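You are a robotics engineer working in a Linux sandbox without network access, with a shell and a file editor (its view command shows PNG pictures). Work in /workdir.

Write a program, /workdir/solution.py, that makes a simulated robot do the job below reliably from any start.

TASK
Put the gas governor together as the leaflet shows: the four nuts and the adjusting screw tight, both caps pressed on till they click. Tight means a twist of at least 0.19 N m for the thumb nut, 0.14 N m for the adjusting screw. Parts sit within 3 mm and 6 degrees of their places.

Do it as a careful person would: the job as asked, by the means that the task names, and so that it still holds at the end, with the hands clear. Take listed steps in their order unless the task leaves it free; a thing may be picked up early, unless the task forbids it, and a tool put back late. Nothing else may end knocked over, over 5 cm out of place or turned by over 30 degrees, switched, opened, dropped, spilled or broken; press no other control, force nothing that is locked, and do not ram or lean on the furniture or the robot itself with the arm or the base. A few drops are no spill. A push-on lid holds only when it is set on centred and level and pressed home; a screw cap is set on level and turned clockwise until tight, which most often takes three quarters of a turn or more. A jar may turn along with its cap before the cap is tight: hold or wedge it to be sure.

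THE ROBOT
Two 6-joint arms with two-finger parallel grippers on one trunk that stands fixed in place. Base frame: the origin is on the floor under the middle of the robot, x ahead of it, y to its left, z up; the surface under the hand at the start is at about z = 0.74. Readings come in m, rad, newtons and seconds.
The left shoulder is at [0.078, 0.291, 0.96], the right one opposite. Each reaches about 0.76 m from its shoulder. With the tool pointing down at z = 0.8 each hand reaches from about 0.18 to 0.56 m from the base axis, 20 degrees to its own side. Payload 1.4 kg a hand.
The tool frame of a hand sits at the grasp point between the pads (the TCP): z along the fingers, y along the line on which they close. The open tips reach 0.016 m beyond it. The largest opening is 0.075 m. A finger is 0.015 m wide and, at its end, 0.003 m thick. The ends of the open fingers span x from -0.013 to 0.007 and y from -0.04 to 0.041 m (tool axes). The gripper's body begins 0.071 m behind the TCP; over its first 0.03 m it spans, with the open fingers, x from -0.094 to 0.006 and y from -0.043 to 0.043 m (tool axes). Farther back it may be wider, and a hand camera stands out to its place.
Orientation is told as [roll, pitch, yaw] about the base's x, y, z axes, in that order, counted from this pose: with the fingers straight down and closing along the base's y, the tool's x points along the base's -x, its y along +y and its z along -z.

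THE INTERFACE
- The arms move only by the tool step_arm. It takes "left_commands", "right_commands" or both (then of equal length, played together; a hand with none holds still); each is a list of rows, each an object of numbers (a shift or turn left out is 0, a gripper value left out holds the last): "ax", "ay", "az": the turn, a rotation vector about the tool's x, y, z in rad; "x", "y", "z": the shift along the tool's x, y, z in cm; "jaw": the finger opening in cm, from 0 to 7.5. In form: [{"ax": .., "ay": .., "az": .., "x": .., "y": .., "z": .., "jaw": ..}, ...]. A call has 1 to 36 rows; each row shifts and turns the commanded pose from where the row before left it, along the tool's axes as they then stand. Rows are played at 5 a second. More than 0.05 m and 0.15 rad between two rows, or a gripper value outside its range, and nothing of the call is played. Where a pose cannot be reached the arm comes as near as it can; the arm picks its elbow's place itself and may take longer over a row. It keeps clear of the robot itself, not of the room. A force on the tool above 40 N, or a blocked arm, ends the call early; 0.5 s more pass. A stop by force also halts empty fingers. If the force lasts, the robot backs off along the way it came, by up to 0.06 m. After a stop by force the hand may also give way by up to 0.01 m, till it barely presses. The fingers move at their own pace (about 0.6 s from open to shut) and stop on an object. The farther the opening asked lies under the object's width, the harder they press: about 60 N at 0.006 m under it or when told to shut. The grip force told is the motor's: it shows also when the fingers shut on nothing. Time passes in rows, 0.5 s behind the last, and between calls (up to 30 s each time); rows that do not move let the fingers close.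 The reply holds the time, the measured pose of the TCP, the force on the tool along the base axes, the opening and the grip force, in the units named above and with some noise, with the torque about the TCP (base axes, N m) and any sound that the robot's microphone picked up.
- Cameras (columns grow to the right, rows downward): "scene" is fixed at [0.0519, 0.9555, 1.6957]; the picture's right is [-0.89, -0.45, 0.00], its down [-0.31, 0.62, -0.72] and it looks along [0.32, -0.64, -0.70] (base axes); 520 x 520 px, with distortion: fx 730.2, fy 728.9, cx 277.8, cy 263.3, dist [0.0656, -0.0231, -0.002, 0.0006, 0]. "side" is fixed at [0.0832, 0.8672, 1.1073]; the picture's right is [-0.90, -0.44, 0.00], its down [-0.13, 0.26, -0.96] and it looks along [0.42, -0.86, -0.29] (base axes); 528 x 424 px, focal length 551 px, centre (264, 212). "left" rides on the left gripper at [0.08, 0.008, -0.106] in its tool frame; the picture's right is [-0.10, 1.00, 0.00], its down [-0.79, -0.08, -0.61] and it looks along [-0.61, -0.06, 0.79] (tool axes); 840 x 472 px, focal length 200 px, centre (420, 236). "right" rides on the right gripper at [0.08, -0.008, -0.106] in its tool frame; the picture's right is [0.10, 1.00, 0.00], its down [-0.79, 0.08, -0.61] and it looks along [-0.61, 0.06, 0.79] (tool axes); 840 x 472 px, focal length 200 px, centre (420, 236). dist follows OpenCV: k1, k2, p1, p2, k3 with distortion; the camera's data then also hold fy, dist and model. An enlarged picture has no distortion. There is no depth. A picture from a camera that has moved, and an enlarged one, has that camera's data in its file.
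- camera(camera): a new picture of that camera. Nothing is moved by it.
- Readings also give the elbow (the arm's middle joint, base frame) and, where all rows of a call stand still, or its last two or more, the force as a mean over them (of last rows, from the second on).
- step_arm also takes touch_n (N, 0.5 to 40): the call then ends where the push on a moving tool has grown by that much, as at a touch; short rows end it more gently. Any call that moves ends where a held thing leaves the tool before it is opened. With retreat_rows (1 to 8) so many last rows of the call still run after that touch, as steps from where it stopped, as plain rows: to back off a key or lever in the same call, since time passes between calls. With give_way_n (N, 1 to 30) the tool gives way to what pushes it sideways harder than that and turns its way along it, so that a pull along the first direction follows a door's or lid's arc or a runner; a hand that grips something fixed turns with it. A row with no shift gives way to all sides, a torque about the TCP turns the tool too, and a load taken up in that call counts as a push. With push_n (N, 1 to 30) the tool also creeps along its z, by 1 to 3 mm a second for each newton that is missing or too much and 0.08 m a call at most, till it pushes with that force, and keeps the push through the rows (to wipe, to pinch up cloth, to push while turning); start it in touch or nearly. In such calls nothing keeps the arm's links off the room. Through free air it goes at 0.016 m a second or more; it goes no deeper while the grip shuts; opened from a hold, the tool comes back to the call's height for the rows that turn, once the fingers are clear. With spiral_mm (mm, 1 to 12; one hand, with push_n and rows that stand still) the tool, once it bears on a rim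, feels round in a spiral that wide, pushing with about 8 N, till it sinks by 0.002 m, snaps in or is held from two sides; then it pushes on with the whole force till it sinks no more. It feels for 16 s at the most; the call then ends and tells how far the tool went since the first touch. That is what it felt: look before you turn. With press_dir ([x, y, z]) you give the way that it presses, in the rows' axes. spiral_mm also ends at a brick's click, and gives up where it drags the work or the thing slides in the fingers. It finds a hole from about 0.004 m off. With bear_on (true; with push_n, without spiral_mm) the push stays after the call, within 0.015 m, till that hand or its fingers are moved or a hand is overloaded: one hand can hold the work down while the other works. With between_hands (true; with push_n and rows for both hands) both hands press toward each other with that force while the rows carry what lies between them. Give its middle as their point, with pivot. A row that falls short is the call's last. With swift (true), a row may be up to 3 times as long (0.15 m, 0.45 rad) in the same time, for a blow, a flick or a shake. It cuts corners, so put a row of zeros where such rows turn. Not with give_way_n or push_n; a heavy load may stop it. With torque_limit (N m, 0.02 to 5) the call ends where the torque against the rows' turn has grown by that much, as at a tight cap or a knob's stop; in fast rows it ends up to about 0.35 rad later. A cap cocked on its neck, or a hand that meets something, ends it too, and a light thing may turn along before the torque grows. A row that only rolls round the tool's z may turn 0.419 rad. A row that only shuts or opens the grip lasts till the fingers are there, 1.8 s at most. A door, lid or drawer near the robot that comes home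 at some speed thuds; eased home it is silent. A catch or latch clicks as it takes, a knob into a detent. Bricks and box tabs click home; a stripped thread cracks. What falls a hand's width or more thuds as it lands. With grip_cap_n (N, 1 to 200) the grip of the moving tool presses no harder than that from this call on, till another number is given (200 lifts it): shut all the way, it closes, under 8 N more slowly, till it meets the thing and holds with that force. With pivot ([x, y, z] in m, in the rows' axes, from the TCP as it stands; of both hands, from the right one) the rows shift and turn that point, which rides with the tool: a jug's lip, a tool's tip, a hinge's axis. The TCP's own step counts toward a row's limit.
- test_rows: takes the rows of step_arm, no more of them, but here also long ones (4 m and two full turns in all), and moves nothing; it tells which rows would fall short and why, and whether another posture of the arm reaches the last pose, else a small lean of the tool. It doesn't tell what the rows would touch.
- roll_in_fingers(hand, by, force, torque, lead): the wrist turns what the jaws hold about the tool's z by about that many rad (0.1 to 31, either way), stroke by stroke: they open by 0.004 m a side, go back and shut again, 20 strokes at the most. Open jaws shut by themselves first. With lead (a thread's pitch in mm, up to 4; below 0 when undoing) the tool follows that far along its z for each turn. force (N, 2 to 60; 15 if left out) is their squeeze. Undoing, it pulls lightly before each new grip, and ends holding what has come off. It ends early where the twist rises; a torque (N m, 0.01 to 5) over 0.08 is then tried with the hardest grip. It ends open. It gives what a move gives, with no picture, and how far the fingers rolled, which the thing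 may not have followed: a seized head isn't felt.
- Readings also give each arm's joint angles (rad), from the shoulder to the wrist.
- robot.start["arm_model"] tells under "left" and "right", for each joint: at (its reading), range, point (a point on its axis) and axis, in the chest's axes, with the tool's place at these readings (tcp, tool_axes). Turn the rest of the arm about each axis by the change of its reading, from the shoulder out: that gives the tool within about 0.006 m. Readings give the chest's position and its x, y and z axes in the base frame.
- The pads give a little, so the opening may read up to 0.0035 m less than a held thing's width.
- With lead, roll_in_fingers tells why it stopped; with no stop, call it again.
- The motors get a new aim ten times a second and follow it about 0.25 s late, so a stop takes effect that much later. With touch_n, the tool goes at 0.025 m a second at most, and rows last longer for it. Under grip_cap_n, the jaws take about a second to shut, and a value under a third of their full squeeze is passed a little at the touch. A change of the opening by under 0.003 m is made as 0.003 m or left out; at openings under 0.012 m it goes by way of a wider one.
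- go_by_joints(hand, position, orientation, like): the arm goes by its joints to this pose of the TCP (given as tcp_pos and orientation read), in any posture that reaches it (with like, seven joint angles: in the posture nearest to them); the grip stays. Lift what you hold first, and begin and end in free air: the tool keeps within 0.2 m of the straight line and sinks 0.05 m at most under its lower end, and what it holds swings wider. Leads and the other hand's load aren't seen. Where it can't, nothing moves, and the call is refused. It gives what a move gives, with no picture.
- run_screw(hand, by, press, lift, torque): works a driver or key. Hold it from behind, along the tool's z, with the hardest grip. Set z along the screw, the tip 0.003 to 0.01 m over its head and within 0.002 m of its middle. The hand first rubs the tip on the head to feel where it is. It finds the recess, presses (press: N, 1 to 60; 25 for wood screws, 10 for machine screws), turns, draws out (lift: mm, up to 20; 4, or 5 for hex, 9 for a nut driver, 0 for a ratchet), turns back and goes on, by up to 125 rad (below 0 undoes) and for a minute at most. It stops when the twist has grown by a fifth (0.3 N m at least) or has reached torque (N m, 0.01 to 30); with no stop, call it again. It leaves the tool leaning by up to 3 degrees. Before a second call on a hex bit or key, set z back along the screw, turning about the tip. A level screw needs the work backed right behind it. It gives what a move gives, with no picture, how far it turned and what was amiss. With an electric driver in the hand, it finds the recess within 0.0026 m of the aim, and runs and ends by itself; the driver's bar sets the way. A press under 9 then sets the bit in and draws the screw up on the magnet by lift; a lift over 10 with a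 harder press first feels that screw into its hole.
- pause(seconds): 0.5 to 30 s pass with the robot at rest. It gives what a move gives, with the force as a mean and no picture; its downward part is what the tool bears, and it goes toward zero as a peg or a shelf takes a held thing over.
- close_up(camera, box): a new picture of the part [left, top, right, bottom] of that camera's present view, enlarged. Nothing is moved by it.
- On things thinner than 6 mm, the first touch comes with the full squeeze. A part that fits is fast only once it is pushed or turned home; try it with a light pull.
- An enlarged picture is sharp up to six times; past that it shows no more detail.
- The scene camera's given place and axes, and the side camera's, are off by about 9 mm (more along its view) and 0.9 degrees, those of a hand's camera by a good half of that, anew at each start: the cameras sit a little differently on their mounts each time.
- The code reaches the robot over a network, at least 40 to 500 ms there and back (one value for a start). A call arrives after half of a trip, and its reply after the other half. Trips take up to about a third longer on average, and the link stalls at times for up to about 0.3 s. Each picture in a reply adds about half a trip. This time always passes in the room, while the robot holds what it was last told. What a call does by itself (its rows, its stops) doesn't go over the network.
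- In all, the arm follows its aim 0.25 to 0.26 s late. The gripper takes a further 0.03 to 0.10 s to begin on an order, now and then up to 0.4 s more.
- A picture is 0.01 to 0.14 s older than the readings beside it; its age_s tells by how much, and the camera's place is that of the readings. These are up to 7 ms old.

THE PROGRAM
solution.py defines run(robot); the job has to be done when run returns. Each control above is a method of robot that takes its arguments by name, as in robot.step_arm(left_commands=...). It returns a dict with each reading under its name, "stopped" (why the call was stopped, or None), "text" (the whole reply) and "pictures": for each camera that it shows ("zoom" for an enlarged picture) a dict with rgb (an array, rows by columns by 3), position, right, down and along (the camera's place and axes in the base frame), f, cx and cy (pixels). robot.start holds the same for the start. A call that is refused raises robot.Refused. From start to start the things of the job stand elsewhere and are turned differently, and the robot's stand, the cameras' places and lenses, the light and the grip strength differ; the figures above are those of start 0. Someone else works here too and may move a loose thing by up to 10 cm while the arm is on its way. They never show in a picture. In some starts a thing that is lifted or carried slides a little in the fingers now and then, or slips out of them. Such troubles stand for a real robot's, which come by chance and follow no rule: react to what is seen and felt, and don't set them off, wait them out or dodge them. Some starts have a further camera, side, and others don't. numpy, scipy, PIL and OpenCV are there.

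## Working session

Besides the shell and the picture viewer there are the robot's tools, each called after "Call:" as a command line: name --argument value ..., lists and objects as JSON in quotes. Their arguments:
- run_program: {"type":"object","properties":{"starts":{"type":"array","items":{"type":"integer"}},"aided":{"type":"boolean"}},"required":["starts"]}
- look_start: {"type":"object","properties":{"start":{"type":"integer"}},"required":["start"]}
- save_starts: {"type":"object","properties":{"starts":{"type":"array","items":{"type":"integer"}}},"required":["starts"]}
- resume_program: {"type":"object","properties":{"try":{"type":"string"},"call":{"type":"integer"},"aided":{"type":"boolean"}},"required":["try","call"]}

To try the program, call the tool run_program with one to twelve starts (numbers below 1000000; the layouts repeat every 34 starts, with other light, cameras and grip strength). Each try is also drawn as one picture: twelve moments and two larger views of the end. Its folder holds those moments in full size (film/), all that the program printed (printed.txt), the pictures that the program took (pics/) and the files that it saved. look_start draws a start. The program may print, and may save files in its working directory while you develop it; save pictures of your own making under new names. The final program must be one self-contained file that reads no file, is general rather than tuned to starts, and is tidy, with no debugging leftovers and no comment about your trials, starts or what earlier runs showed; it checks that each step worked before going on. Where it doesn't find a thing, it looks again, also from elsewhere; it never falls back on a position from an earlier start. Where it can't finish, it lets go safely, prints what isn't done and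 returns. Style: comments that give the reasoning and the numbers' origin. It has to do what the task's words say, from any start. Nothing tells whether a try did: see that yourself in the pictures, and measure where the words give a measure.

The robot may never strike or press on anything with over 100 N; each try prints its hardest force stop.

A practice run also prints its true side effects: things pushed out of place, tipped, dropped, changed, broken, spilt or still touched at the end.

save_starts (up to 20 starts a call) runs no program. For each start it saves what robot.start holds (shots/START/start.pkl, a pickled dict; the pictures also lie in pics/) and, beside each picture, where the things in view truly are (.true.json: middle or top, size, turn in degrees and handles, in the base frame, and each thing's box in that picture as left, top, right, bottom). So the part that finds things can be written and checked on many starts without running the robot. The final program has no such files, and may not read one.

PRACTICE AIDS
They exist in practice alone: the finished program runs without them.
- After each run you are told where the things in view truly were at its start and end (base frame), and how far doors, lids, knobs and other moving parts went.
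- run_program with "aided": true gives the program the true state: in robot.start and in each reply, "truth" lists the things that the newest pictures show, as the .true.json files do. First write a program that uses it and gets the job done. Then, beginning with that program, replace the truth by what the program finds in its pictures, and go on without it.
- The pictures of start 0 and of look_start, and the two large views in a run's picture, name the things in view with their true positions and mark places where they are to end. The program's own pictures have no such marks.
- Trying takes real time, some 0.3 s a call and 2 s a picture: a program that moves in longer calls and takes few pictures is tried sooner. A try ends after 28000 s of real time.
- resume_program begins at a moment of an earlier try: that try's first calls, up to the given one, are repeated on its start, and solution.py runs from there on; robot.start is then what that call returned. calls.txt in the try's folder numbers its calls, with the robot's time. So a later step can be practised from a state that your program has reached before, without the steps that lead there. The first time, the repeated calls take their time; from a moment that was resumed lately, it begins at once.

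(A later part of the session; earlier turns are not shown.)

Call:
run_program --starts '[12,3,15,17,0]' --aided true

```text
start 12: the program crashed; ended at 218 s after 162 calls; force stops 0; side effects: none; picture: runs/026_start12/film.png
truly, at the start (base frame, m): governor body middle [0.656, 0.026, 0.775], turned -71.0 degrees; filter ring middle [0.474, 0.124, 0.756], turned 72.0 degrees; valve spindle middle [0.577, 0.228, 0.762], turned -171.0 degrees; diaphragm middle [0.341, 0.329, 0.75], turned -129.0 degrees; spring middle [0.338, 0.103, 0.759], turned -164.0 degrees; spring button middle [0.515, 0.297, 0.747], turned -172.0 degrees; governor cover middle [0.405, -0.046, 0.775], turned 111.0 degrees; thumb nut middle [0.45, 0.265, 0.746], turned -46.0 degrees; thumb nut middle [0.303, 0.037, 0.746], turned -55.0 degrees; thumb nut middle [0.484, -0.14, 0.746], turned -119.0 degrees; thumb nut middle [0.575, -0.071, 0.746], turned -49.0 degrees; adjusting screw middle [0.663, -0.168, 0.752], turned -19.0 degrees; dust cap middle [0.598, -0.145, 0.753], turned 148.0 degrees; test point cap middle [0.223, 0.21, 0.749], turned -58.0 degrees
truly, at the end (base frame, m): governor body middle [0.656, 0.026, 0.775], turned -71.0 degrees; filter ring middle [0.474, 0.124, 0.756], turned 72.0 degrees; valve spindle middle [0.577, 0.228, 0.762], turned -171.0 degrees; diaphragm middle [0.341, 0.329, 0.75], turned -129.0 degrees; spring middle [0.338, 0.103, 0.759], turned -164.0 degrees; spring button middle [0.515, 0.297, 0.747], turned -172.0 degrees; governor cover middle [0.405, -0.046, 0.775], turned 111.0 degrees; thumb nut middle [0.45, 0.265, 0.746], turned -46.0 degrees; thumb nut middle [0.303, 0.037, 0.746], turned -55.0 degrees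; thumb nut middle [0.484, -0.14, 0.746], turned -119.0 degrees; thumb nut middle [0.575, -0.071, 0.746], turned -49.0 degrees; adjusting screw middle [0.663, -0.168, 0.752], turned -19.0 degrees; dust cap middle [0.598, -0.145, 0.753], turned 148.0 degrees; test point cap middle [0.223, 0.21, 0.749], turned -58.0 degrees; swirl disc middle [0.053, 0.506, 0.791], turned -45.0 degrees; parts bin middle [0.41, 0.608, 0.8], turned -49.0 degrees
Traceback (most recent call last):
  File "solution.py", line 1294, in run
    H.calibrate(body);say('calibrated',H.link.reply['time_s']);H.survey();say('surveyed',H.link.reply['time_s'])
    ~~~~~~~~~~~^^^^^^
  File "solution.py", line 1195, in calibrate
    raise Trouble('the body was not found')
<run_path>.Trouble: the body was not found

start 3: the program ran to its end; ended at 205 s after 132 calls; force stops 0; side effects: none; picture: runs/026_start3/film.png
truly, at the start (base frame, m): governor body middle [0.286, 0.168, 0.775], turned -34.0 degrees; filter ring middle [0.269, 0.288, 0.756], turned -76.0 degrees; valve spindle middle [0.391, 0.477, 0.762], turned -64.0 degrees; diaphragm middle [0.535, 0.479, 0.75], turned -93.0 degrees; spring middle [0.409, 0.367, 0.759], turned 169.0 degrees; spring button middle [0.241, 0.422, 0.747], turned 63.0 degrees; governor cover middle [0.477, 0.014, 0.775], turned -76.0 degrees; thumb nut middle [0.348, -0.048, 0.746], turned -141.0 degrees; thumb nut middle [0.252, 0.028, 0.746], turned -143.0 degrees; thumb nut middle [0.385, 0.019, 0.746], turned 170.0 degrees; thumb nut middle [0.516, 0.191, 0.746], turned 91.0 degrees; adjusting screw middle [0.288, -0.164, 0.752], turned -101.0 degrees; dust cap middle [0.461, -0.099, 0.753], turned -160.0 degrees; test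 point cap middle [0.465, 0.348, 0.749], turned 155.0 degrees; governor leaflet middle [0.697, 0.181, 0.873], turned -88.0 degrees
truly, at the end (base frame, m): governor body middle [0.286, 0.168, 0.775], turned -34.0 degrees; filter ring middle [0.269, 0.288, 0.756], turned -76.0 degrees; valve spindle middle [0.391, 0.477, 0.762], turned -64.0 degrees; diaphragm middle [0.535, 0.479, 0.75], turned -93.0 degrees; spring middle [0.409, 0.367, 0.759], turned 169.0 degrees; spring button middle [0.241, 0.422, 0.747], turned 63.0 degrees; governor cover middle [0.477, 0.014, 0.775], turned -76.0 degrees; thumb nut middle [0.348, -0.048, 0.746], turned -141.0 degrees; thumb nut middle [0.252, 0.028, 0.746], turned -143.0 degrees; thumb nut middle [0.385, 0.019, 0.746], turned 170.0 degrees; thumb nut middle [0.516, 0.191, 0.746], turned 91.0 degrees; adjusting screw middle [0.288, -0.164, 0.752], turned -101.0 degrees; dust cap middle [0.461, -0.099, 0.753], turned -160.0 degrees; test point cap middle [0.465, 0.348, 0.749], turned 155.0 degrees; swirl disc middle [0.395, 0.82, 0.791], turned -90.0 degrees

start 15: the program ran to its end; ended at 233 s after 181 calls; force stops 0; side effects: none; picture: runs/026_start15/film.png
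truly, at the start (base frame, m): governor body middle [0.541, -0.294, 0.775], turned 48.0 degrees; filter ring middle [0.252, 0.094, 0.756], turned -121.0 degrees; valve spindle middle [0.266, 0.232, 0.762], turned 8.0 degrees; diaphragm middle [0.482, 0.195, 0.75], turned 25.0 degrees; spring middle [0.41, 0.306, 0.759], turned 60.0 degrees; spring button middle [0.612, 0.275, 0.747], turned -156.0 degrees; governor cover middle [0.482, -0.018, 0.775], turned -71.0 degrees; thumb nut middle [0.353, 0.04, 0.746], turned -68.0 degrees; thumb nut middle [0.416, -0.175, 0.746], turned -74.0 degrees; thumb nut middle [0.384, -0.293, 0.746], turned -77.0 degrees; thumb nut middle [0.271, -0.072, 0.746], turned 47.0 degrees; adjusting screw middle [0.43, -0.121, 0.752], turned -139.0 degrees; dust cap middle [0.592, -0.075, 0.753], turned -7.0 degrees; test point cap middle [0.567, 0.355, 0.749], turned 83.0 degrees; swirl disc middle [0.445, 0.67, 0.791], turned -90.0 degrees; swirl disc rest middle [0.445, 0.67, 0.745], turned -90.0 degrees
truly, at the end (base frame, m): governor body middle [0.541, -0.294, 0.775], turned 48.0 degrees; filter ring middle [0.252, 0.094, 0.756], turned -121.0 degrees; valve spindle middle [0.266, 0.232, 0.762], turned 8.0 degrees; diaphragm middle [0.482, 0.195, 0.75], turned 25.0 degrees; spring middle [0.41, 0.306, 0.759], turned 60.0 degrees; spring button middle [0.612, 0.275, 0.747], turned -156.0 degrees; governor cover middle [0.482, -0.018, 0.775], turned -71.0 degrees; thumb nut middle [0.353, 0.04, 0.746], turned -68.0 degrees; thumb nut middle [0.416, -0.175, 0.746], turned -74.0 degrees; thumb nut middle [0.384, -0.293, 0.746], turned -77.0 degrees; thumb nut middle [0.271, -0.072, 0.746], turned 47.0 degrees; adjusting screw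 middle [0.43, -0.121, 0.752], turned -139.0 degrees; dust cap middle [0.592, -0.075, 0.753], turned -7.0 degrees; test point cap middle [0.567, 0.355, 0.749], turned 83.0 degrees; swirl disc middle [0.445, 0.67, 0.791], turned -90.0 degrees; swirl disc rest middle [0.445, 0.67, 0.745], turned -90.0 degrees

start 17: the program ran to its end; ended at 201 s after 135 calls; force stops 0; side effects: none; picture: runs/026_start17/film.png
truly, at the start (base frame, m): governor body middle [0.533, 0.063, 0.775], turned -85.0 degrees; filter ring middle [0.555, -0.126, 0.756], turned 29.0 degrees; valve spindle middle [0.578, 0.345, 0.762], turned -180.0 degrees; diaphragm middle [0.324, 0.138, 0.75], turned -65.0 degrees; spring middle [0.576, 0.201, 0.759], turned -127.0 degrees; spring button middle [0.429, -0.001, 0.747], turned -71.0 degrees; governor cover middle [0.499, -0.305, 0.775], turned -3.0 degrees; thumb nut middle [0.592, -0.336, 0.746], turned 178.0 degrees; thumb nut middle [0.261, -0.004, 0.746], turned 177.0 degrees; thumb nut middle [0.441, -0.103, 0.746], turned -54.0 degrees; thumb nut middle [0.432, -0.171, 0.746], turned 122.0 degrees; adjusting screw middle [0.361, -0.12, 0.752], turned -151.0 degrees; dust cap middle [0.312, -0.227, 0.753], turned 56.0 degrees; test point cap middle [0.345, 0.254, 0.749], turned -61.0 degrees
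truly, at the end (base frame, m): governor body middle [0.533, 0.063, 0.775], turned -85.0 degrees; filter ring middle [0.555, -0.126, 0.756], turned 29.0 degrees; valve spindle middle [0.578, 0.345, 0.762], turned -180.0 degrees; diaphragm middle [0.324, 0.138, 0.75], turned -65.0 degrees; spring middle [0.576, 0.201, 0.759], turned -127.0 degrees; spring button middle [0.429, -0.001, 0.747], turned -71.0 degrees; governor cover middle [0.499, -0.305, 0.775], turned -3.0 degrees; thumb nut middle [0.592, -0.336, 0.746], turned 178.0 degrees; thumb nut middle [0.261, -0.004, 0.746], turned 177.0 degrees; thumb nut middle [0.441, -0.103, 0.746], turned -54.0 degrees; thumb nut middle [0.432, -0.171, 0.746], turned 122.0 degrees; adjusting screw middle [0.361, -0.12, 0.752], turned -151.0 degrees; dust cap middle [0.312, -0.227, 0.753], turned 56.0 degrees; test point cap middle [0.345, 0.254, 0.749], turned -61.0 degrees; parts bin middle [0.77, 0.49, 0.8], turned -94.0 degrees; governor leaflet middle [0.762, 0.104, 0.873], turned -87.0 degrees

start 0: the program ran to its end; ended at 175 s after 130 calls; force stops 0; side effects: none; picture: runs/026_start0/film.png
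truly, at the start (base frame, m): governor body middle [0.5, 0.113, 0.775], turned -97.0 degrees; filter ring middle [0.297, 0.059, 0.756], turned 43.0 degrees; valve spindle middle [0.408, 0.408, 0.762], turned 124.0 degrees; diaphragm middle [0.504, 0.297, 0.75], turned 113.0 degrees; spring middle [0.367, 0.097, 0.759], turned -91.0 degrees; spring button middle [0.373, 0.141, 0.747], turned -89.0 degrees; governor cover middle [0.47, -0.093, 0.775], turned -90.0 degrees; thumb nut middle [0.613, 0.149, 0.746], turned 26.0 degrees; thumb nut middle [0.446, -0.003, 0.746], turned 119.0 degrees; thumb nut middle [0.546, -0.19, 0.746], turned 40.0 degrees; thumb nut middle [0.622, 0.092, 0.746], turned 66.0 degrees; adjusting screw middle [0.351, -0.039, 0.752], turned 51.0 degrees; dust cap middle [0.37, -0.223, 0.753], turned -128.0 degrees; test point cap middle [0.483, 0.474, 0.749], turned 118.0 degrees
truly, at the end (base frame, m): governor body middle [0.5, 0.113, 0.775], turned -97.0 degrees; filter ring middle [0.297, 0.059, 0.756], turned 43.0 degrees; valve spindle middle [0.408, 0.408, 0.762], turned 124.0 degrees; diaphragm middle [0.504, 0.297, 0.75], turned 113.0 degrees; spring middle [0.367, 0.097, 0.759], turned -91.0 degrees; spring button middle [0.373, 0.141, 0.747], turned -89.0 degrees; governor cover middle [0.47, -0.093, 0.775], turned -90.0 degrees; thumb nut middle [0.613, 0.149, 0.746], turned 26.0 degrees; thumb nut middle [0.446, -0.003, 0.746], turned 119.0 degrees; thumb nut middle [0.546, -0.19, 0.746], turned 40.0 degrees; thumb nut middle [0.622, 0.092, 0.746], turned 66.0 degrees; adjusting screw middle [0.351, -0.039, 0.752], turned 51.0 degrees; dust cap middle [0.37, -0.223, 0.753], turned -128.0 degrees; test point cap middle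 [0.483, 0.474, 0.749], turned 118.0 degrees; swirl disc middle [0.445, 0.72, 0.791], turned -90.0 degrees; swirl disc rest middle [0.445, 0.72, 0.745], turned -90.0 degrees
```

```bash
cd /workdir; for d in runs/026_*; do echo $d; grep -h 'RESULT\|votes\|misfit\|spot\|calibrated' $d/log.txt | cut -c1-150; done; grep -h 'examine\|warmth' runs/026_start17/log.txt
```

```text
runs/026_start0
#1 spot body 0.19/519 [493.01 287.18 740.00]
#2 spot body 0.09/249 [564.63 389.27 740.00]
#3 spot body 0.62/360 [523.36  86.67 740.00]
votes -7.4898634
calibrated 77.2
RESULT 5/0 9 3 4/0 3 4 9/0 4 6 10 9 7 4 4 t 174.9 real 73
runs/026_start12
#1 spot body 0.11/285 [ 65.93 573.21 740.00]
#2 spot body 0.35/539 [349.33 354.07 740.00]
#3 spot body 0.37/532 [350.65 335.69 740.00]
#4 spot body 0.12/141 [514.71  70.74 740.00]
#5 spot body 0.27/103 [523.45 337.80 740.00]
#6 spot body 0.18/281 [351.93 308.41 740.00]
#7 spot body 0.18/387 [443.04 -68.94 740.00]
#8 spot body 0.12/71 [500.73  38.77 740.00]
#9 spot body 0.17/525 [428.90 -75.13 740.00]
#10 spot body 0.14/538 [448.21 -72.17 740.00]
#11 spot body 0.14/189 [482.73 -53.34 740.00]
#12 spot body 0.15/33 [286.77 180.73 740.00]
#13 spot body 0.21/391 [481.39 -29.91 740.00]
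#14 spot body 0.23/453 [410.45 -34.94 740.00]
#15 spot body 0.15/415 [427.44 -30.15 740.00]
#16 spot body 0.10/529 [422.94 -40.23 740.00]
#17 spot body 0.15/35 [ 581.16 -184.14  740.00]
#18 spot body 0.33/74 [402.72 108.51 740.00]
#19 spot body 0.23/547 [419.40 -40.27 740.00]
#20 spot body 0.17/28 [ 572.71 -138.98  740.00]
#21 spot body 0.29/480 [412.56 -37.54 740.00]
#22 spot body 0.32/537 [344.22 362.60 740.00]
#23 spot body 0.40/533 [351.38 341.65 740.00]
#24 spot body 0.08/32 [560.98 185.32 740.00]
#25 spot body 0.33/537 [344.79 327.43 740.00]
#26 spot body 0.17/382 [416.03 -40.45 740.00]
#27 spot body 0.18/37 [546.82 155.09 740.00]
#28 spot body 0.13/535 [437.53 -75.27 740.00]
#29 spot body 0.35/530 [351.83 349.25 740.00]
#30 spot body 0.26/119 [538.34 291.20 740.00]
#31 spot body 0.34/540 [347.90 330.80 740.00]
#32 spot body 0.16/312 [453.08 -30.71 740.00]
#33 spot body 0.15/105 [549.98 253.41 740.00]
#34 spot body 0.16/45 [427.61 -43.83 740.00]
#35 spot body 0.21/530 [420.75 -72.32 740.00]
#36 spot body 0.13/534 [441.63 -75.76 740.00]
#37 spot body 0.10/240 [455.05   4.03 740.00]
#38 spot body 0.23/31 [ 581.74 -245.77  740.00]
#39 spot body 0.12/265 [438.72  18.04 740.00]
#40 spot body 0.18/366 [416.30 -22.70 740.00]
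#41 spot body 0.15/351 [ 627.90 -158.23  740.00]
#42 spot body 0.31/546 [414.07 -35.61 740.00]
runs/026_start15
#1 spot body 0.17/42 [439.32 674.97 740.00]
#2 spot body 0.27/542 [512.42 210.86 740.00]
#3 spot body 0.26/32 [565.11 401.42 740.00]
#4 spot body 0.19/534 [487.19 204.10 740.00]
#5 spot body 0.13/404 [505.23  43.23 740.00]
#6 spot body 0.11/75 [562.61 355.59 740.00]
#7 spot body 0.45/90 [ 291.09 -157.35  740.00]
#8 spot body 0.11/27 [492.39  21.36 740.00]
#9 spot body 0.22/542 [459.70 208.44 740.00]
#10 spot body 0.12/543 [477.17 -28.93 740.00]
#11 spot body 0.35/526 [484.55 176.29 740.00]
#12 spot body 0.11/529 [512.77 -56.99 740.00]
#13 spot body 0.15/541 [446.76 688.16 740.00]
#14 spot body 0.14/409 [530.81 181.80 740.00]
#15 spot body 0.26/483 [ 554.64 -246.27  740.00]
#16 spot body 0.23/368 [497.22 -41.79 740.00]
#17 spot body 0.16/244 [277.70 160.77 740.00]
#18 spot body 0.19/256 [490.91 -23.42 740.00]
#19 spot body 0.14/539 [501.37 224.91 740.00]
#20 spot body 0.20/517 [513.28   2.36 740.00]
#21 spot body 0.13/511 [495.20 -18.43 740.00]
#22 spot body 0.86/538 [ 584.86 -303.40  740.00]
votes 6.203761
calibrated 128.7
RESULT 11/1 MISSING filter ring 15 14/0 17 12 14/1 12 14 14 12 13 15 15 t 232.9 real 113
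runs/026_start17
#1 spot body 0.36/488 [339.80 102.22 740.00]
#2 spot body 0.21/56 [442.94 672.36 740.00]
#3 spot body 0.21/132 [554.72 388.58 740.00]
#4 spot body 0.34/536 [315.80 127.15 740.00]
#5 spot body 0.67/178 [519.73  73.82 740.00]
votes -6.3879895
calibrated 88.2
RESULT 17/1 22 17 15/1 18 16 21/1 17 22 21 23 19 18 15 t 200.5 real 82
runs/026_start3
#1 spot body 0.19/467 [511.12 427.01 740.00]
#2 spot body 0.70/536 [261.65 166.72 740.00]
votes -0.31804866
calibrated 89.0
RESULT 25/-90 24 27 28/-0 26 24 27/-0 24 28 26 30 22 26 29 t 204.1 real 78
warmth [0.02 0.71]
warmth [0.03 0.71]
warmth [0.05 0.71]
warmth [-0.01  0.74]
warmth [-0.01  0.74]
warmth [0.03 0.75]
warmth [0.81 0.75]
warmth [0.00 0.74]
warmth [0.92 0.78]
warmth [-0.00  0.76]
warmth [0.01 0.79]
warmth [0.75 0.78]
#18 examine diaphragm 0.78/351 [336.88 145.39 740.43   0.41   0.78]
#19 examine cover 0.73/413 [ 518.69 -298.05  742.82    0.73]
#20 examine thumb nut 0.60/157 [ 613.94 -327.84  741.53    0.40    0.60]
#21 examine dust cap 0.75/162 [ 328.73 -221.40  740.52    0.18    0.75]
#22 examine thumb nut 0.56/156 [ 450.62 -161.23  740.81    0.28    0.56]
#23 examine filter ring 0.54/224 [ 574.48 -115.22  742.21    0.20    0.54]
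#24 examine adjusting screw 0.76/174 [ 378.77 -112.26  742.28    0.57    0.76]
#25 examine thumb nut 0.54/156 [460.72 -94.27 741.16   0.28   0.54]
#26 examine thumb nut 0.69/155 [277.19   2.12 740.39   0.39   0.69]
#27 examine spring button 0.85/133 [444.49   3.99 739.29   0.21   0.85]
#28 examine spring 0.63/137 [591.61 209.53 737.92   0.36   0.63]
#29 examine test point cap 0.88/85 [357.15 262.22 740.09   0.14   0.88]
#30 examine valve spindle 0.77/176 [590.87 356.64 739.15   0.77]
```

```bash
cd /workdir; ls; ls src dev tools runs | head -100; wc -l src/*.py
```

```text
dev
pics
runs
shots
solution.py
src
start0
tools
view
dev:
__pycache__
_state.py
base.py
build.py
dbg.py
e1.py
e2.py
e3.py
e4.py
e5.py
e6.py
e7.py
e8.py
e9.py
edge0.py
m1.pkl
m1.py
m2.pkl
m2.py
m3.py
m4.py
m5.py
plan_view.py
q1.py
q2.py
q3.py
q4.py
resume.py
sol.py
t1.py
t2.py
t3.py
t4.py
t5.py
t6.py
t6b.py

runs:
002_start0
003_start0
004_start0
005_start0
006_start0
007_start0
008_start1
008_start13
008_start19
008_start7
009_start1
009_start13
009_start19
009_start7
010_start1
011_start2
012_start2
013_start17
013_start2
013_start7
014_start1
015_start1
016_start1
017_start1
018_start1
019_start1
020_start1
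021_start1
022_start1
023_start1
024_start1
025_start12
025_start14
025_start19
025_start8
026_start0
026_start12
026_start15
026_start17
026_start3

src:
10_geometry.py
20_shapes.py
30_fitting.py
40_arm.py
50_bench.py
60_handling.py
70_survey.py

tools:
dump.py
mont.py
   97 src/10_geometry.py
  207 src/20_shapes.py
  188 src/30_fitting.py
  233 src/40_arm.py
  132 src/50_bench.py
  230 src/60_handling.py
  160 src/70_survey.py
 1247 total
```

```bash
cd /workdir; cat src/10_geometry.py src/20_shapes.py
```

```text
import math

import cv2
import numpy as np
from scipy import ndimage
from scipy.optimize import least_squares

# Lengths are in mm and angles in rad throughout; the robot's m and cm are converted in Arm.
TABLE = 740.0  # height of the bench, from the task
UP = np.array([0.0, 0.0, 1.0])


class Trouble(Exception):
    """A step did not work out."""


# ---------------------------------------------------------------- rigid motions

def rotation(vector):
    return cv2.Rodrigues(np.asarray(vector, float))[0]


def rotvec(matrix):
    """Rotation vector of a matrix; OpenCV's own rounds small turns off to zero."""
    axis = 0.5 * np.array([matrix[2, 1] - matrix[1, 2], matrix[0, 2] - matrix[2, 0], matrix[1, 0] - matrix[0, 1]])
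    sine, cosine = np.linalg.norm(axis), 0.5 * (np.trace(matrix) - 1)
    if cosine < -0.9:
        return cv2.Rodrigues(np.ascontiguousarray(matrix))[0].ravel()
    return axis * (math.atan2(sine, cosine) / sine if sine > 1e-9 else 1.0)


def about_z(angle):
    return rotation([0, 0, angle])


def unit(v):
    v = np.asarray(v, float)
    return v / (np.linalg.norm(v, axis=-1, keepdims=True) + 1e-12)


def turn_onto(a, b):
    """The shortest turn that takes the direction a to b."""
    axis = np.cross(a, b)
    return rotation(unit(axis) * math.atan2(np.linalg.norm(axis), np.dot(a, b)))


def wrap(angle, period=2 * math.pi):
    return (angle + period / 2) % period - period / 2


def orthonormal(matrix):
    u, _, v = np.linalg.svd(np.array(matrix, float))
    return u @ v


class Pose:
    """A frame: axes R (columns) and origin t. `a @ b` chains frames or maps points."""

    def __init__(self, t=(0, 0, 0), R=None):
        self.t = np.array(t, float)
        self.R = np.eye(3) if R is None else np.array(R, float)

    def __matmul__(self, other):
        if isinstance(other, Pose):
            return Pose(self.R @ other.t + self.t, self.R @ other.R)
        return np.asarray(other, float) @ self.R.T + self.t

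    def inv(self):
        return Pose(-self.R.T @ self.t, self.R.T)

    def moved(self, shift):
        return Pose(self.t + shift, self.R)

    def raised(self, height):
        return self.moved(UP * height)

    @property
    def yaw(self):
        return math.atan2(self.R[1, 0] - self.R[0, 1], self.R[0, 0] + self.R[1, 1])

    @property
    def lean(self):
        return math.acos(min(1.0, self.R[2, 2]))


def standing(xy, yaw=0.0, z=TABLE):
    return Pose([xy[0], xy[1], z], about_z(yaw))


def pointing_down(heading, tilt=0.0):
    """Tool axes with the camera looking along `heading`, the fingers leaning that way by `tilt`."""
    return about_z(heading) @ rotation([0, -tilt, 0]) @ np.diag([-1.0, 1.0, -1.0])


def heading_of(tool):
    return math.atan2(-tool.R[0, 1], tool.R[1, 1])


# ---------------------------------------------------------------- shapes
# All sizes were measured in enlarged pictures of the parts. A part's frame has its origin in the
# middle of its foot and z up its axis, the way it stands on the bench and sits in the governor.

SKIN = 0.2  # solids are shrunk by this much, so that an edge is not hidden by its own faces


class Shape:
    """Edges that show in pictures, and the solid that hides what lies behind it."""

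    def __init__(self, radius, height, symmetry=0.0):
        self.radius, self.height, self.symmetry = radius, height, symmetry  # symmetry 0: round
        self.edges, self.walls, self.solids = [], [], []
        self.posts = []  # upright cylinders (x, y, radius, top) that together wrap it

    def line(self, a, b, spacing=3.0):
        a, b = np.array(a, float), np.array(b, float)
        n = max(2, round(np.linalg.norm(b - a) / spacing))
        along = 0.06 + 0.88 * (np.arange(n) + 0.5) / n
        self.edges.append(np.c_[a + along[:, None] * (b - a), np.tile(unit(b - a), (n, 1))])
        return self

    def polygon(self, corners, z, spacing=3.0):
        for a, b in zip(corners, np.roll(corners, -1, 0)):
            self.line([*a, z], [*b, z], spacing)
        return self

    def ring(self, r, z, at=(0, 0)):
        n = int(np.clip(4 * r, 12, 56))
        a = (np.arange(n) + 0.5) * 2 * np.pi / n
        c, s = np.cos(a), np.sin(a)
        self.edges.append(np.c_[at[0] + r * c, at[1] + r * s, np.full(n, z), -s, c, 0 * a])
        return self

    def turned(self, profile, bore=0.0, at=(0, 0), no_edge=()):
        """A round solid from its (radius, height) corners, bottom to top, with a bore through it."""
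        radii, heights = np.array(profile, float).T
        for i, (r, z) in enumerate(profile):
            self.posts.append((*at, r, z))
            if i not in no_edge:
                self.ring(r, z, at)
            if i and r == radii[i - 1] and z - heights[i - 1] > 3:
                self.walls.append((*at, r, heights[i - 1], z))
        if bore:
            self.ring(bore, heights[-1], at)
        steps = heights + 1e-4 * np.arange(len(heights))

        def solid(x, y, z):
            r = np.hypot(x - at[0], y - at[1])
            return (r < np.interp(z + SKIN, steps, radii, 0, 0) - SKIN) & (r > (bore + SKIN if bore else -1))
        self.solids.append(solid)
        return self

    def plate(self, half, thickness, hole=0.0, hollow=lambda r, z: False):
        """A square with 6 mm cut off its corners, and holes for the studs."""
        cut = half - 6
        corners = [(half, cut), (cut, half), (-cut, half), (-half, cut),
                   (-half, -cut), (-cut, -half), (cut, -half), (half, -cut)]
        self.polygon(corners, thickness)
        self.posts += [(x * k, y * k, half - 39 * k + 1, thickness) for x, y in STUDS for k in (0.5, 1)]
        self.posts.append((0, 0, half, thickness))
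        if thickness > 3:
            self.polygon(corners, 0, 8.0)
        if thickness > 20:
            for corner in corners:
                self.line([*corner, 0], [*corner, thickness], 6.0)
        for stud in STUDS if hole else []:
            self.ring(hole, thickness, stud)
        self.solids.append(lambda x, y, z: (np.maximum(abs(x), abs(y)) < half - SKIN)
                           & (abs(x) + abs(y) < half + cut - SKIN) & (z > 0) & (z < thickness - SKIN)
                           & np.logical_not(hollow(np.hypot(x, y), z)))
        return self

    def plus(self, other, offset):
        """This shape with another one fixed to it."""
        dx, dy, dz = offset
        both = Shape(self.radius, max(self.height, dz + other.height), self.symmetry)
        both.edges = self.edges + [e + [dx, dy, dz, 0, 0, 0] for e in other.edges]
        both.walls = self.walls + [(x + dx, y + dy, r, a + dz, b + dz) for x, y, r, a, b in other.walls]
        both.posts = self.posts + [(x + dx, y + dy, r, top + dz) for x, y, r, top in other.posts]
        both.solids = self.solids + [lambda x, y, z: other.contains(np.stack([x - dx, y - dy, z - dz], -1))]
        return both

    def squashed(self, along, factor):
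        """This shape, made narrower in one direction."""
        narrow = np.eye(3) + (factor - 1) * np.outer(along, along)
        thin = Shape(self.radius, self.height, self.symmetry)
        thin.edges = [np.c_[e[:, :3] @ narrow, unit(e[:, 3:] @ narrow)] for e in self.edges]
        thin.solids = [lambda x, y, z: self.contains(np.stack([x, y, z], -1) @ np.linalg.inv(narrow))]
        return thin

    def contains(self, points):
        near = ((np.hypot(points[..., 0], points[..., 1]) < self.radius + 1)
                & (points[..., 2] > -1) & (points[..., 2] < self.height + 1))
        inside = np.zeros(near.shape, bool)
        x, y, z = points[near].T
        inside[near] = np.any([solid(x, y, z) for solid in self.solids], 0)
        return inside

    def outline(self, eye):
        """Points and directions of all edges, with the cylinders' flanks as seen from `eye`."""
        flanks = Shape(0, 0)
        for x, y, r, z0, z1 in self.walls:
            dx, dy = eye[0] - x, eye[1] - y
            half = math.acos(min(1.0, r / (math.hypot(dx, dy) + 1e-9)))
            for a in math.atan2(dy, dx) + np.array([half, -half]):
                foot = x + r * math.cos(a), y + r * math.sin(a)
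                flanks.line([*foot, z0], [*foot, z1], 2.2)
        rows = np.vstack(self.edges + flanks.edges)
        return rows[:, :3], rows[:, 3:]


STUDS = [(39.0, 39.0), (-39.0, 39.0), (-39.0, -39.0), (39.0, -39.0)]
STUD_TOP = 70.0
NIPPLE = (64.0, 0.0)  # the test point, on the port along the body's +x
NIPPLE_TOP = 54.0


def body_shape():
    body = Shape(78, STUD_TOP, 2 * math.pi)
    body.plate(50, 46, hollow=lambda r, z: ((r < 33) & (z > 38 - SKIN)) | ((r < 19 + SKIN) & (z > 12)))
    recess = [(33 * math.cos(a), 33 * math.sin(a)) for a in np.arange(16) * math.pi / 8]
    body.polygon(recess, 46, 4.0).polygon(recess, 38, 4.0).ring(18.9, 38)
    for stud in STUDS:
        body.turned([(3, 46), (3, 68), (1.7, STUD_TOP)], at=stud, no_edge=(0, 1))
    hexagon = [(21 * math.cos(a), 20 + 21 * math.sin(a)) for a in np.arange(6) * math.pi / 3]
    for side in (1, -1):
        body.posts.append((56 * side, 0, 27, 38))
        for a, b in zip(hexagon, np.roll(hexagon, 1, 0)):
            body.line([50 * side, *a], [73.9 * side, *a], 4.0).line([73.9 * side, *a], [73.9 * side, *b], 4.0)
    body.solids.append(lambda x, y, z: (abs(x) > 49) & (abs(x) < 73.9 - SKIN) & (abs(z - 20) < 18.2 - SKIN)
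                       & (0.866 * abs(y) + 0.5 * abs(z - 20) < 18.2 - SKIN))
    return body.turned([(6.5, 38), (6.5, 42), (3.9, 42), (3.9, 52.5), (2.9, NIPPLE_TOP)], at=NIPPLE,
                       no_edge=(0, 1, 2, 3))


SHAPES = {
    'body': body_shape(),
    'filter ring': Shape(18.4, 33).turned([(18.4, 1.4), (18.4, 31.5), (18.05, 33)], bore=15.35,
                                          no_edge=(1,)).ring(14.05, 32.1),
    'valve spindle': Shape(13.5, 44).turned([(13.45, 1.9), (13.45, 5.8), (6.2, 5.8), (6.2, 33.8), (3.95, 33.8),
                                             (3.95, 41.4), (2.5, 44)]),
    'diaphragm': Shape(66, 19.5, math.pi / 2).plate(49.5, 2, hole=3.6).turned(
        [(13.4, 2), (13.4, 14), (7.9, 14), (7.9, 17.8), (6.45, 19.5)]),
    'spring': Shape(12, 38).turned([(11.55, 1.7), (11.55, 36.3)], bore=8.5),
    'spring button': Shape(13, 15).turned([(8, 0), (8, 5), (13, 5), (13, 13), (11.5, 15)], no_edge=(0, 1)),
    'cover': Shape(67, 71, math.pi / 2).plate(50, 6, hole=3.3, hollow=lambda r, z: r < 15).turned(
        [(34.8, 6), (17.85, 20.7), (17.85, 70.5)], bore=14.3),
    'thumb nut': Shape(12.6, 13).turned([(8, 0), (8, 4.3), (12.6, 4.3), (12.6, 11.5), (12.1, 12.25), (11.75, 13)],
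                                        bore=4.1, no_edge=(0, 1, 3)).ring(3.28, 12),
    'adjusting screw': Shape(14.4, 25).turned([(14.4, 1.4), (14.4, 10.9), (12.6, 10.9), (12.6, 23), (12.15, 23.9),
                                               (11, 25)], no_edge=(2, 3)),
    'dust cap': Shape(21.6, 27).turned([(21.55, 0), (21.55, 25.4), (20, 27)]),
    'test point cap': Shape(7.5, 18).turned([(7.5, 0.3), (7.5, 16), (6, 18)]),
}


class Gripper:
    """The hand in the tool frame: two triangular plates, straight on the camera's side, and their slide."""

    TIP = 16.0
    THICKNESS = [0, 27, 61, 70], [2.7, 7.6, 20.6, 23]  # of a finger, by the height over its tip
    BACK = [0, 21, 46, 58, 66], [6.5, 22.4, 46.4, 64, 94]  # how far it reaches along -x there
    radius, height = 70.0, -100.0  # wraps all that the camera can see of it

    def __init__(self, opening):
        self.half = opening / 2

    def outline(self):
        drawn = Shape(45, 0)
        for side in (1, -1):
            outer = [(6, 2.64, 15), (5.74, 7.61, -11.5), (7.1, 20.6, -45)]
            inner = [(5, 0.19, 16), (-6.45, 0.17, 16), (-22.4, 0.18, -5), (-46.4, 2.15, -30)]
            apex = [(5.5, 1.0, 15.6), (5.5, 2.0, 15.6)]
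            for chain, spacing in ((outer, 2.0), (inner, 2.5), (apex, 0.25)):
                points = [(x, side * (self.half + y), z) for x, y, z in chain]
                    drawn.line(a, b, spacing)
        return drawn

    def contains(self, points, margin=0.6):
        x, out, up = points[..., 0], abs(points[..., 1]) - self.half, self.TIP - points[..., 2]
        finger = ((up > -margin) & (out > 0.4 - margin) & (out < np.interp(up, *self.THICKNESS) + margin)
                  & (x < 6.3 + margin) & (x > -np.interp(up, *self.BACK) - margin))
        return finger | (up > 69 - margin) & (out < max(23, 45 - self.half) + margin) & (x < 8 + margin)

    def hull(self):
        """Points on the fingers, the slide, the wrist and the camera with its rod."""
        points = []
        for up in (0, 5, 10, 16, 23, 31, 40, 49, 58, 66):
            back, thickness = np.interp(up, *self.BACK), np.interp(up, *self.THICKNESS)
            points += [(x, side * (self.half + out), self.TIP - up) for side in (1, -1) for out in (0, thickness)
                       for x in np.linspace(-back, 6, int(back / 12) + 3)]
        points += [(x, y, -68) for x in np.linspace(-94, 8, 8) for y in np.linspace(-48, 48, 7)]
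        points += [(-44 + 50 * math.cos(a), 50 * math.sin(a), z) for a in np.arange(8) * math.pi / 4
                   for z in (-110, -170)]
        points += [(x, y, -112 + z) for x, z in ((20, 10), (45, 10), (65, 0), (76, 16), (87, 23), (98, 12), (109, 0))
                   for y in (-26, -9, 9, 26)]
        return np.array(points, float)

    def blocks(self):
        """The convex pieces that hide the view from the hand's camera: each finger, and all behind them."""
        points = self.hull()
        fingers = points[points[:, 2] > -60]
        slide = [(x, y, z) for x, z in ((8, -52), (-100, -48), (-100, -150), (8, -130)) for y in (-62, 62)]
        return fingers[fingers[:, 1] > 0], fingers[fingers[:, 1] < 0], np.array(slide, float)
```

```bash
cd /workdir; cat src/30_fitting.py
```

```text
# ---------------------------------------------------------------- fitting shapes to pictures

class View:
    """A picture, with the camera's frame (x right, y down, z ahead) as well as it is known."""

    def __init__(self, picture, camera, blockers=()):
        self.rgb, self.camera, self.blockers = picture['rgb'], camera, list(blockers)
        self.f = picture['f']
        self.centre = np.array([picture['cx'], picture['cy']]) - 0.5
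        self.size = np.array(self.rgb.shape[1::-1])
        self._smooth = None

    @property
    def smooth(self):
        """Lightly smoothed, with dark tones lifted, so that black parts show against black fingers."""
        if self._smooth is None:
            blurred = cv2.GaussianBlur(self.rgb.astype(np.float32), (0, 0), 0.9)
            self._smooth = 255 * ((blurred + 8) / 263) ** np.float32(0.7)
        return self._smooth

    @property
    def tones(self):
        """Per pixel, as logarithms that exposure leaves alone: green excess, red over blue, and brightness."""
        r, g, b = np.log(cv2.GaussianBlur(self.rgb.astype(np.float32), (0, 0), 0.7) + 6).transpose(2, 0, 1)
        return np.dstack([g - (r + b) / 2, (r - b) / 2, (r + g + b) / 3])

    def project(self, points):
        seen = self.camera.inv() @ points
        return seen[..., :2] / np.maximum(seen[..., 2:], 1.0) * self.f + self.centre

    def covered(self, *clouds):
        """The pixels that the convex hulls of these sets of points cover."""
        mask = np.zeros(self.rgb.shape[:2], np.uint8)
        for points in clouds:
            cv2.fillConvexPoly(mask, cv2.convexHull(np.round(self.project(points)).astype(np.int32)), 1)
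        return mask > 0

    def within(self, pixels, border=3):
        return np.all((pixels > border) & (pixels < self.size - 1 - border), -1)

    def scale(self, point):
        """Pixels per mm at a point."""
        return self.f / max((self.camera.inv() @ point)[2], 1.0)

    def unhidden(self, points, solids):
        """Walks along each line of sight where it passes a solid, to see if that is in the way."""
        rays = self.camera.t - points
        length = np.linalg.norm(rays, axis=1)[:, None]
        rays = rays / length
        clear = np.ones(len(points), bool)
        for solid, pose in solids:
            centre = pose @ [0, 0, solid.height / 2]
            size = math.hypot(solid.radius, solid.height / 2)
            passing = ((centre - points) * rays).sum(1)[:, None]
            near = clear & (np.linalg.norm(points + passing * rays - centre, axis=1) < size)
            steps = np.c_[np.tile(np.arange(0.7, 8, 0.6), (near.sum(), 1)),
                          np.clip(passing[near] + np.arange(-size, size, 1.6), 0.7, length[near])]
            path = points[near, None] + rays[near, None] * steps[..., None]
            clear[near] = ~solid.contains(pose.inv() @ path).any(1)
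        return clear

    def visible_edges(self, shape, pose, others=()):
        points, directions = shape.outline(pose.inv() @ self.camera.t)
        solids = ([(shape, pose)] if shape.solids else []) + list(others) + self.blockers
        keep = self.unhidden(pose @ points, solids)
        return points[keep], directions[keep]

    def edge_pixels(self, pose, points, directions):
        """The pixels of edge points, and the edges' normals there."""
        pixels = self.project(pose @ points)
        along = unit(self.project(pose @ (points + 0.05 * directions)) - pixels)
        return pixels, along[:, ::-1] * [1, -1]

    def crossings(self, pixels, normals, reach):
        """Where the colour steps along each normal (px), and how surely each step is an edge (0 to 1)."""
        s = np.arange(-reach - 1, reach + 1.01, 0.5)
        line = pixels[:, None] + normals[:, None] * s[:, None]
        profile = 0
        for aside in (-2, -1, 0, 1, 2):
            spots = (line + aside * (normals[:, ::-1] * [1, -1])[:, None]).astype(np.float32)
            profile = profile + cv2.remap(self.smooth, spots[..., 0], spots[..., 1], cv2.INTER_CUBIC,
                                          borderMode=cv2.BORDER_REPLICATE) / 5
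        slope = np.linalg.norm(profile[:, 2:] - profile[:, :-2], axis=2)
        before, here, after = slope[:, :-2], slope[:, 1:-1], slope[:, 2:]
        offsets = s[2:-2] + 0.25 * np.clip((before - after) / np.minimum(before - 2 * here + after, -1e-6), -1, 1)
        # The mat's grain gives slopes of up to 4 grey levels a pixel, real edges 8 and more.
        return offsets, np.where((here >= before) & (here >= after), here ** 2 / (here ** 2 + 6.0 ** 2), 0)


class Fit:
    def __init__(self, pose, support, shown, spread=None):
        self.pose = pose
        self.support = support  # how much of the outline that should show was found, 0 to 1
        self.shown = shown  # number of edge points that should show
        self.spread = spread  # covariance of the pose: shifts and turns along its own axes


def edge_field(view, centre, half, shrink):
    """Edge directions round a pixel as doubled-angle vectors, so that a dot product compares them."""
    n = int(half / shrink)
    to_picture = np.array([[shrink, 0, centre[0] - n * shrink], [0, shrink, centre[1] - n * shrink]], float)
    source = view.smooth if shrink < 1.3 else cv2.GaussianBlur(view.smooth, (0, 0), 0.45 * shrink)
    patch = cv2.warpAffine(source, to_picture, (2 * n + 1, 2 * n + 1), borderMode=cv2.BORDER_REPLICATE,
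                           flags=cv2.INTER_LINEAR | cv2.WARP_INVERSE_MAP)
    gx, gy = cv2.Sobel(patch, -1, 1, 0) / 8, cv2.Sobel(patch, -1, 0, 1) / 8
    energy = (gx * gx + gy * gy).sum(2) + (7.0 + 1.5 * shrink) ** 2
    field = np.dstack([(gx * gx - gy * gy).sum(2) / energy, (2 * gx * gy).sum(2) / energy])
    return cv2.GaussianBlur(field.astype(np.float32), (0, 0), 0.7), n


def search(view, shape, pose, reach, others=(), yaws=(0.0,), ranges=(1.0,), keep=1):
    """Slides the outline over the picture, by up to `reach` mm, turned by `yaws` and moved along the
    line of sight by the factors `ranges`. Returns the best few poses."""
    middle = pose @ [0, 0, shape.height / 2]
    scale, centre = view.scale(middle), view.project(middle)
    shrink = max(1.0, scale * max(shape.radius, reach / 2, 18) / 45)
    slide = int(reach * scale / shrink) + 1
    field, n = edge_field(view, centre, 1.9 * math.hypot(shape.radius, shape.height / 2) * scale / min(ranges)
                          + (slide + 2) * shrink, shrink)
    planes = np.ascontiguousarray(field.transpose(2, 0, 1))
    windows = np.lib.stride_tricks.sliding_window_view(planes, (2 * slide + 1,) * 2, (1, 2))
    found = []
    for yaw in yaws:
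        turned = pose @ Pose(R=about_z(yaw))
        points, directions = view.visible_edges(shape, turned, others)
        stride = len(points) // 160 + 1
        for factor in ranges if len(points) > 10 else ():
            trial = turned.moved((middle - view.camera.t) * (factor - 1))
            pixels, normals = view.edge_pixels(trial, points[::stride], directions[::stride])
            cells = np.clip(np.round((pixels - centre) / shrink).astype(int) + n - slide, 0, 2 * (n - slide))
            score = np.zeros((2 * slide + 1,) * 2, np.float32)
            for (u, v), (a, b) in zip(cells, normals):
                score += windows[0, v, u] * np.float32(a * a - b * b) + windows[1, v, u] * np.float32(2 * a * b)
            v, u = np.unravel_index(score.argmax(), score.shape)
            shift = view.camera.R @ np.array([u - slide, v - slide, 0]) * shrink * factor / scale
            found.append((score[v, u] / len(cells), trial.moved(shift)))
    return [pose for _, pose in sorted(found, key=lambda item: -item[0])[:keep]]


def refine(view, shape, pose, sigmas, others=(), prior=None, reach=2.0):
    """Pulls the outline onto the picture's edges within `reach` mm. `sigmas` tell how far the pose may
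    be from `prior`: shifts and turns along its own axes, about the shape's middle."""
    middle = Pose([0, 0, shape.height / 2])
    prior = (prior or pose) @ middle
    stiffness = np.diag(1 / np.square(sigmas))
    scale = view.scale(pose @ middle.t)
    fine = max(0.6, 0.12 * scale)  # px: the meshes' facets stray about 0.1 mm from true circles
    start = max(reach * scale, 3.0)
    for span, widths in ((start, [start / 2, start / 3, start / 5]), (4 * fine, [2 * fine, 1.4 * fine, fine, fine])):
        points, directions = view.visible_edges(shape, pose, others)
        pixels, normals = view.edge_pixels(pose, points, directions)
        keep = view.within(pixels)
        if keep.sum() < 12:
            return Fit(pose, 0.0, 0)
        points, pixels, normals = points[keep], pixels[keep], normals[keep]
        offsets, sureness = view.crossings(pixels, normals, span)
        rows = np.arange(len(points))
        for width in np.maximum(widths, fine):
            def across(p):
                return ((view.project(p @ points) - pixels) * normals).sum(1)

            def nudged(d):
                return pose @ middle @ Pose(d[:3], rotation(d[3:])) @ middle.inv()
            now = across(pose)
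            misses = offsets - now[:, None]
            pull = sureness * np.exp(-0.5 * (misses / width) ** 2)
            best = pull.argmax(1)
            miss, pull = misses[rows, best], pull[rows, best]
            # Neighbouring points err alike, hence a doubt of 1.5 widths for each of them.
            weight = pull / (1.5 * width) ** 2
            slopes = np.array([(across(nudged(d)) - now) / 1e-4 for d in 1e-4 * np.eye(6)]).T
            astray = (pose @ middle).inv() @ prior
            information = slopes.T @ (slopes * weight[:, None]) + stiffness
            step = np.linalg.solve(information, slopes.T @ (weight * miss)
                                   + stiffness @ np.r_[astray.t, rotvec(astray.R)])
            pose = nudged(step)
    return Fit(pose, float(pull.mean()), len(points), np.linalg.inv(information))


def locate(view, shape, pose, reach, sigmas, others=(), yaws=(0.0,), ranges=(1.0,), keep=2, level=False):
    """The best fit of a shape that is expected near `pose`, and at about that height if `level`."""
    fits = [Fit(pose, 0.0, 0)]
    for start in search(view, shape, pose, reach, others, yaws, ranges, keep):
        sight = start.t - view.camera.t
        prior = start.moved(sight * (pose.t[2] - start.t[2]) / sight[2]) if level else start
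        fits.append(refine(view, shape, start, sigmas, others, prior, max(1.2, shape.radius / 25)))
    return max(fits, key=lambda fit: fit.support)
```

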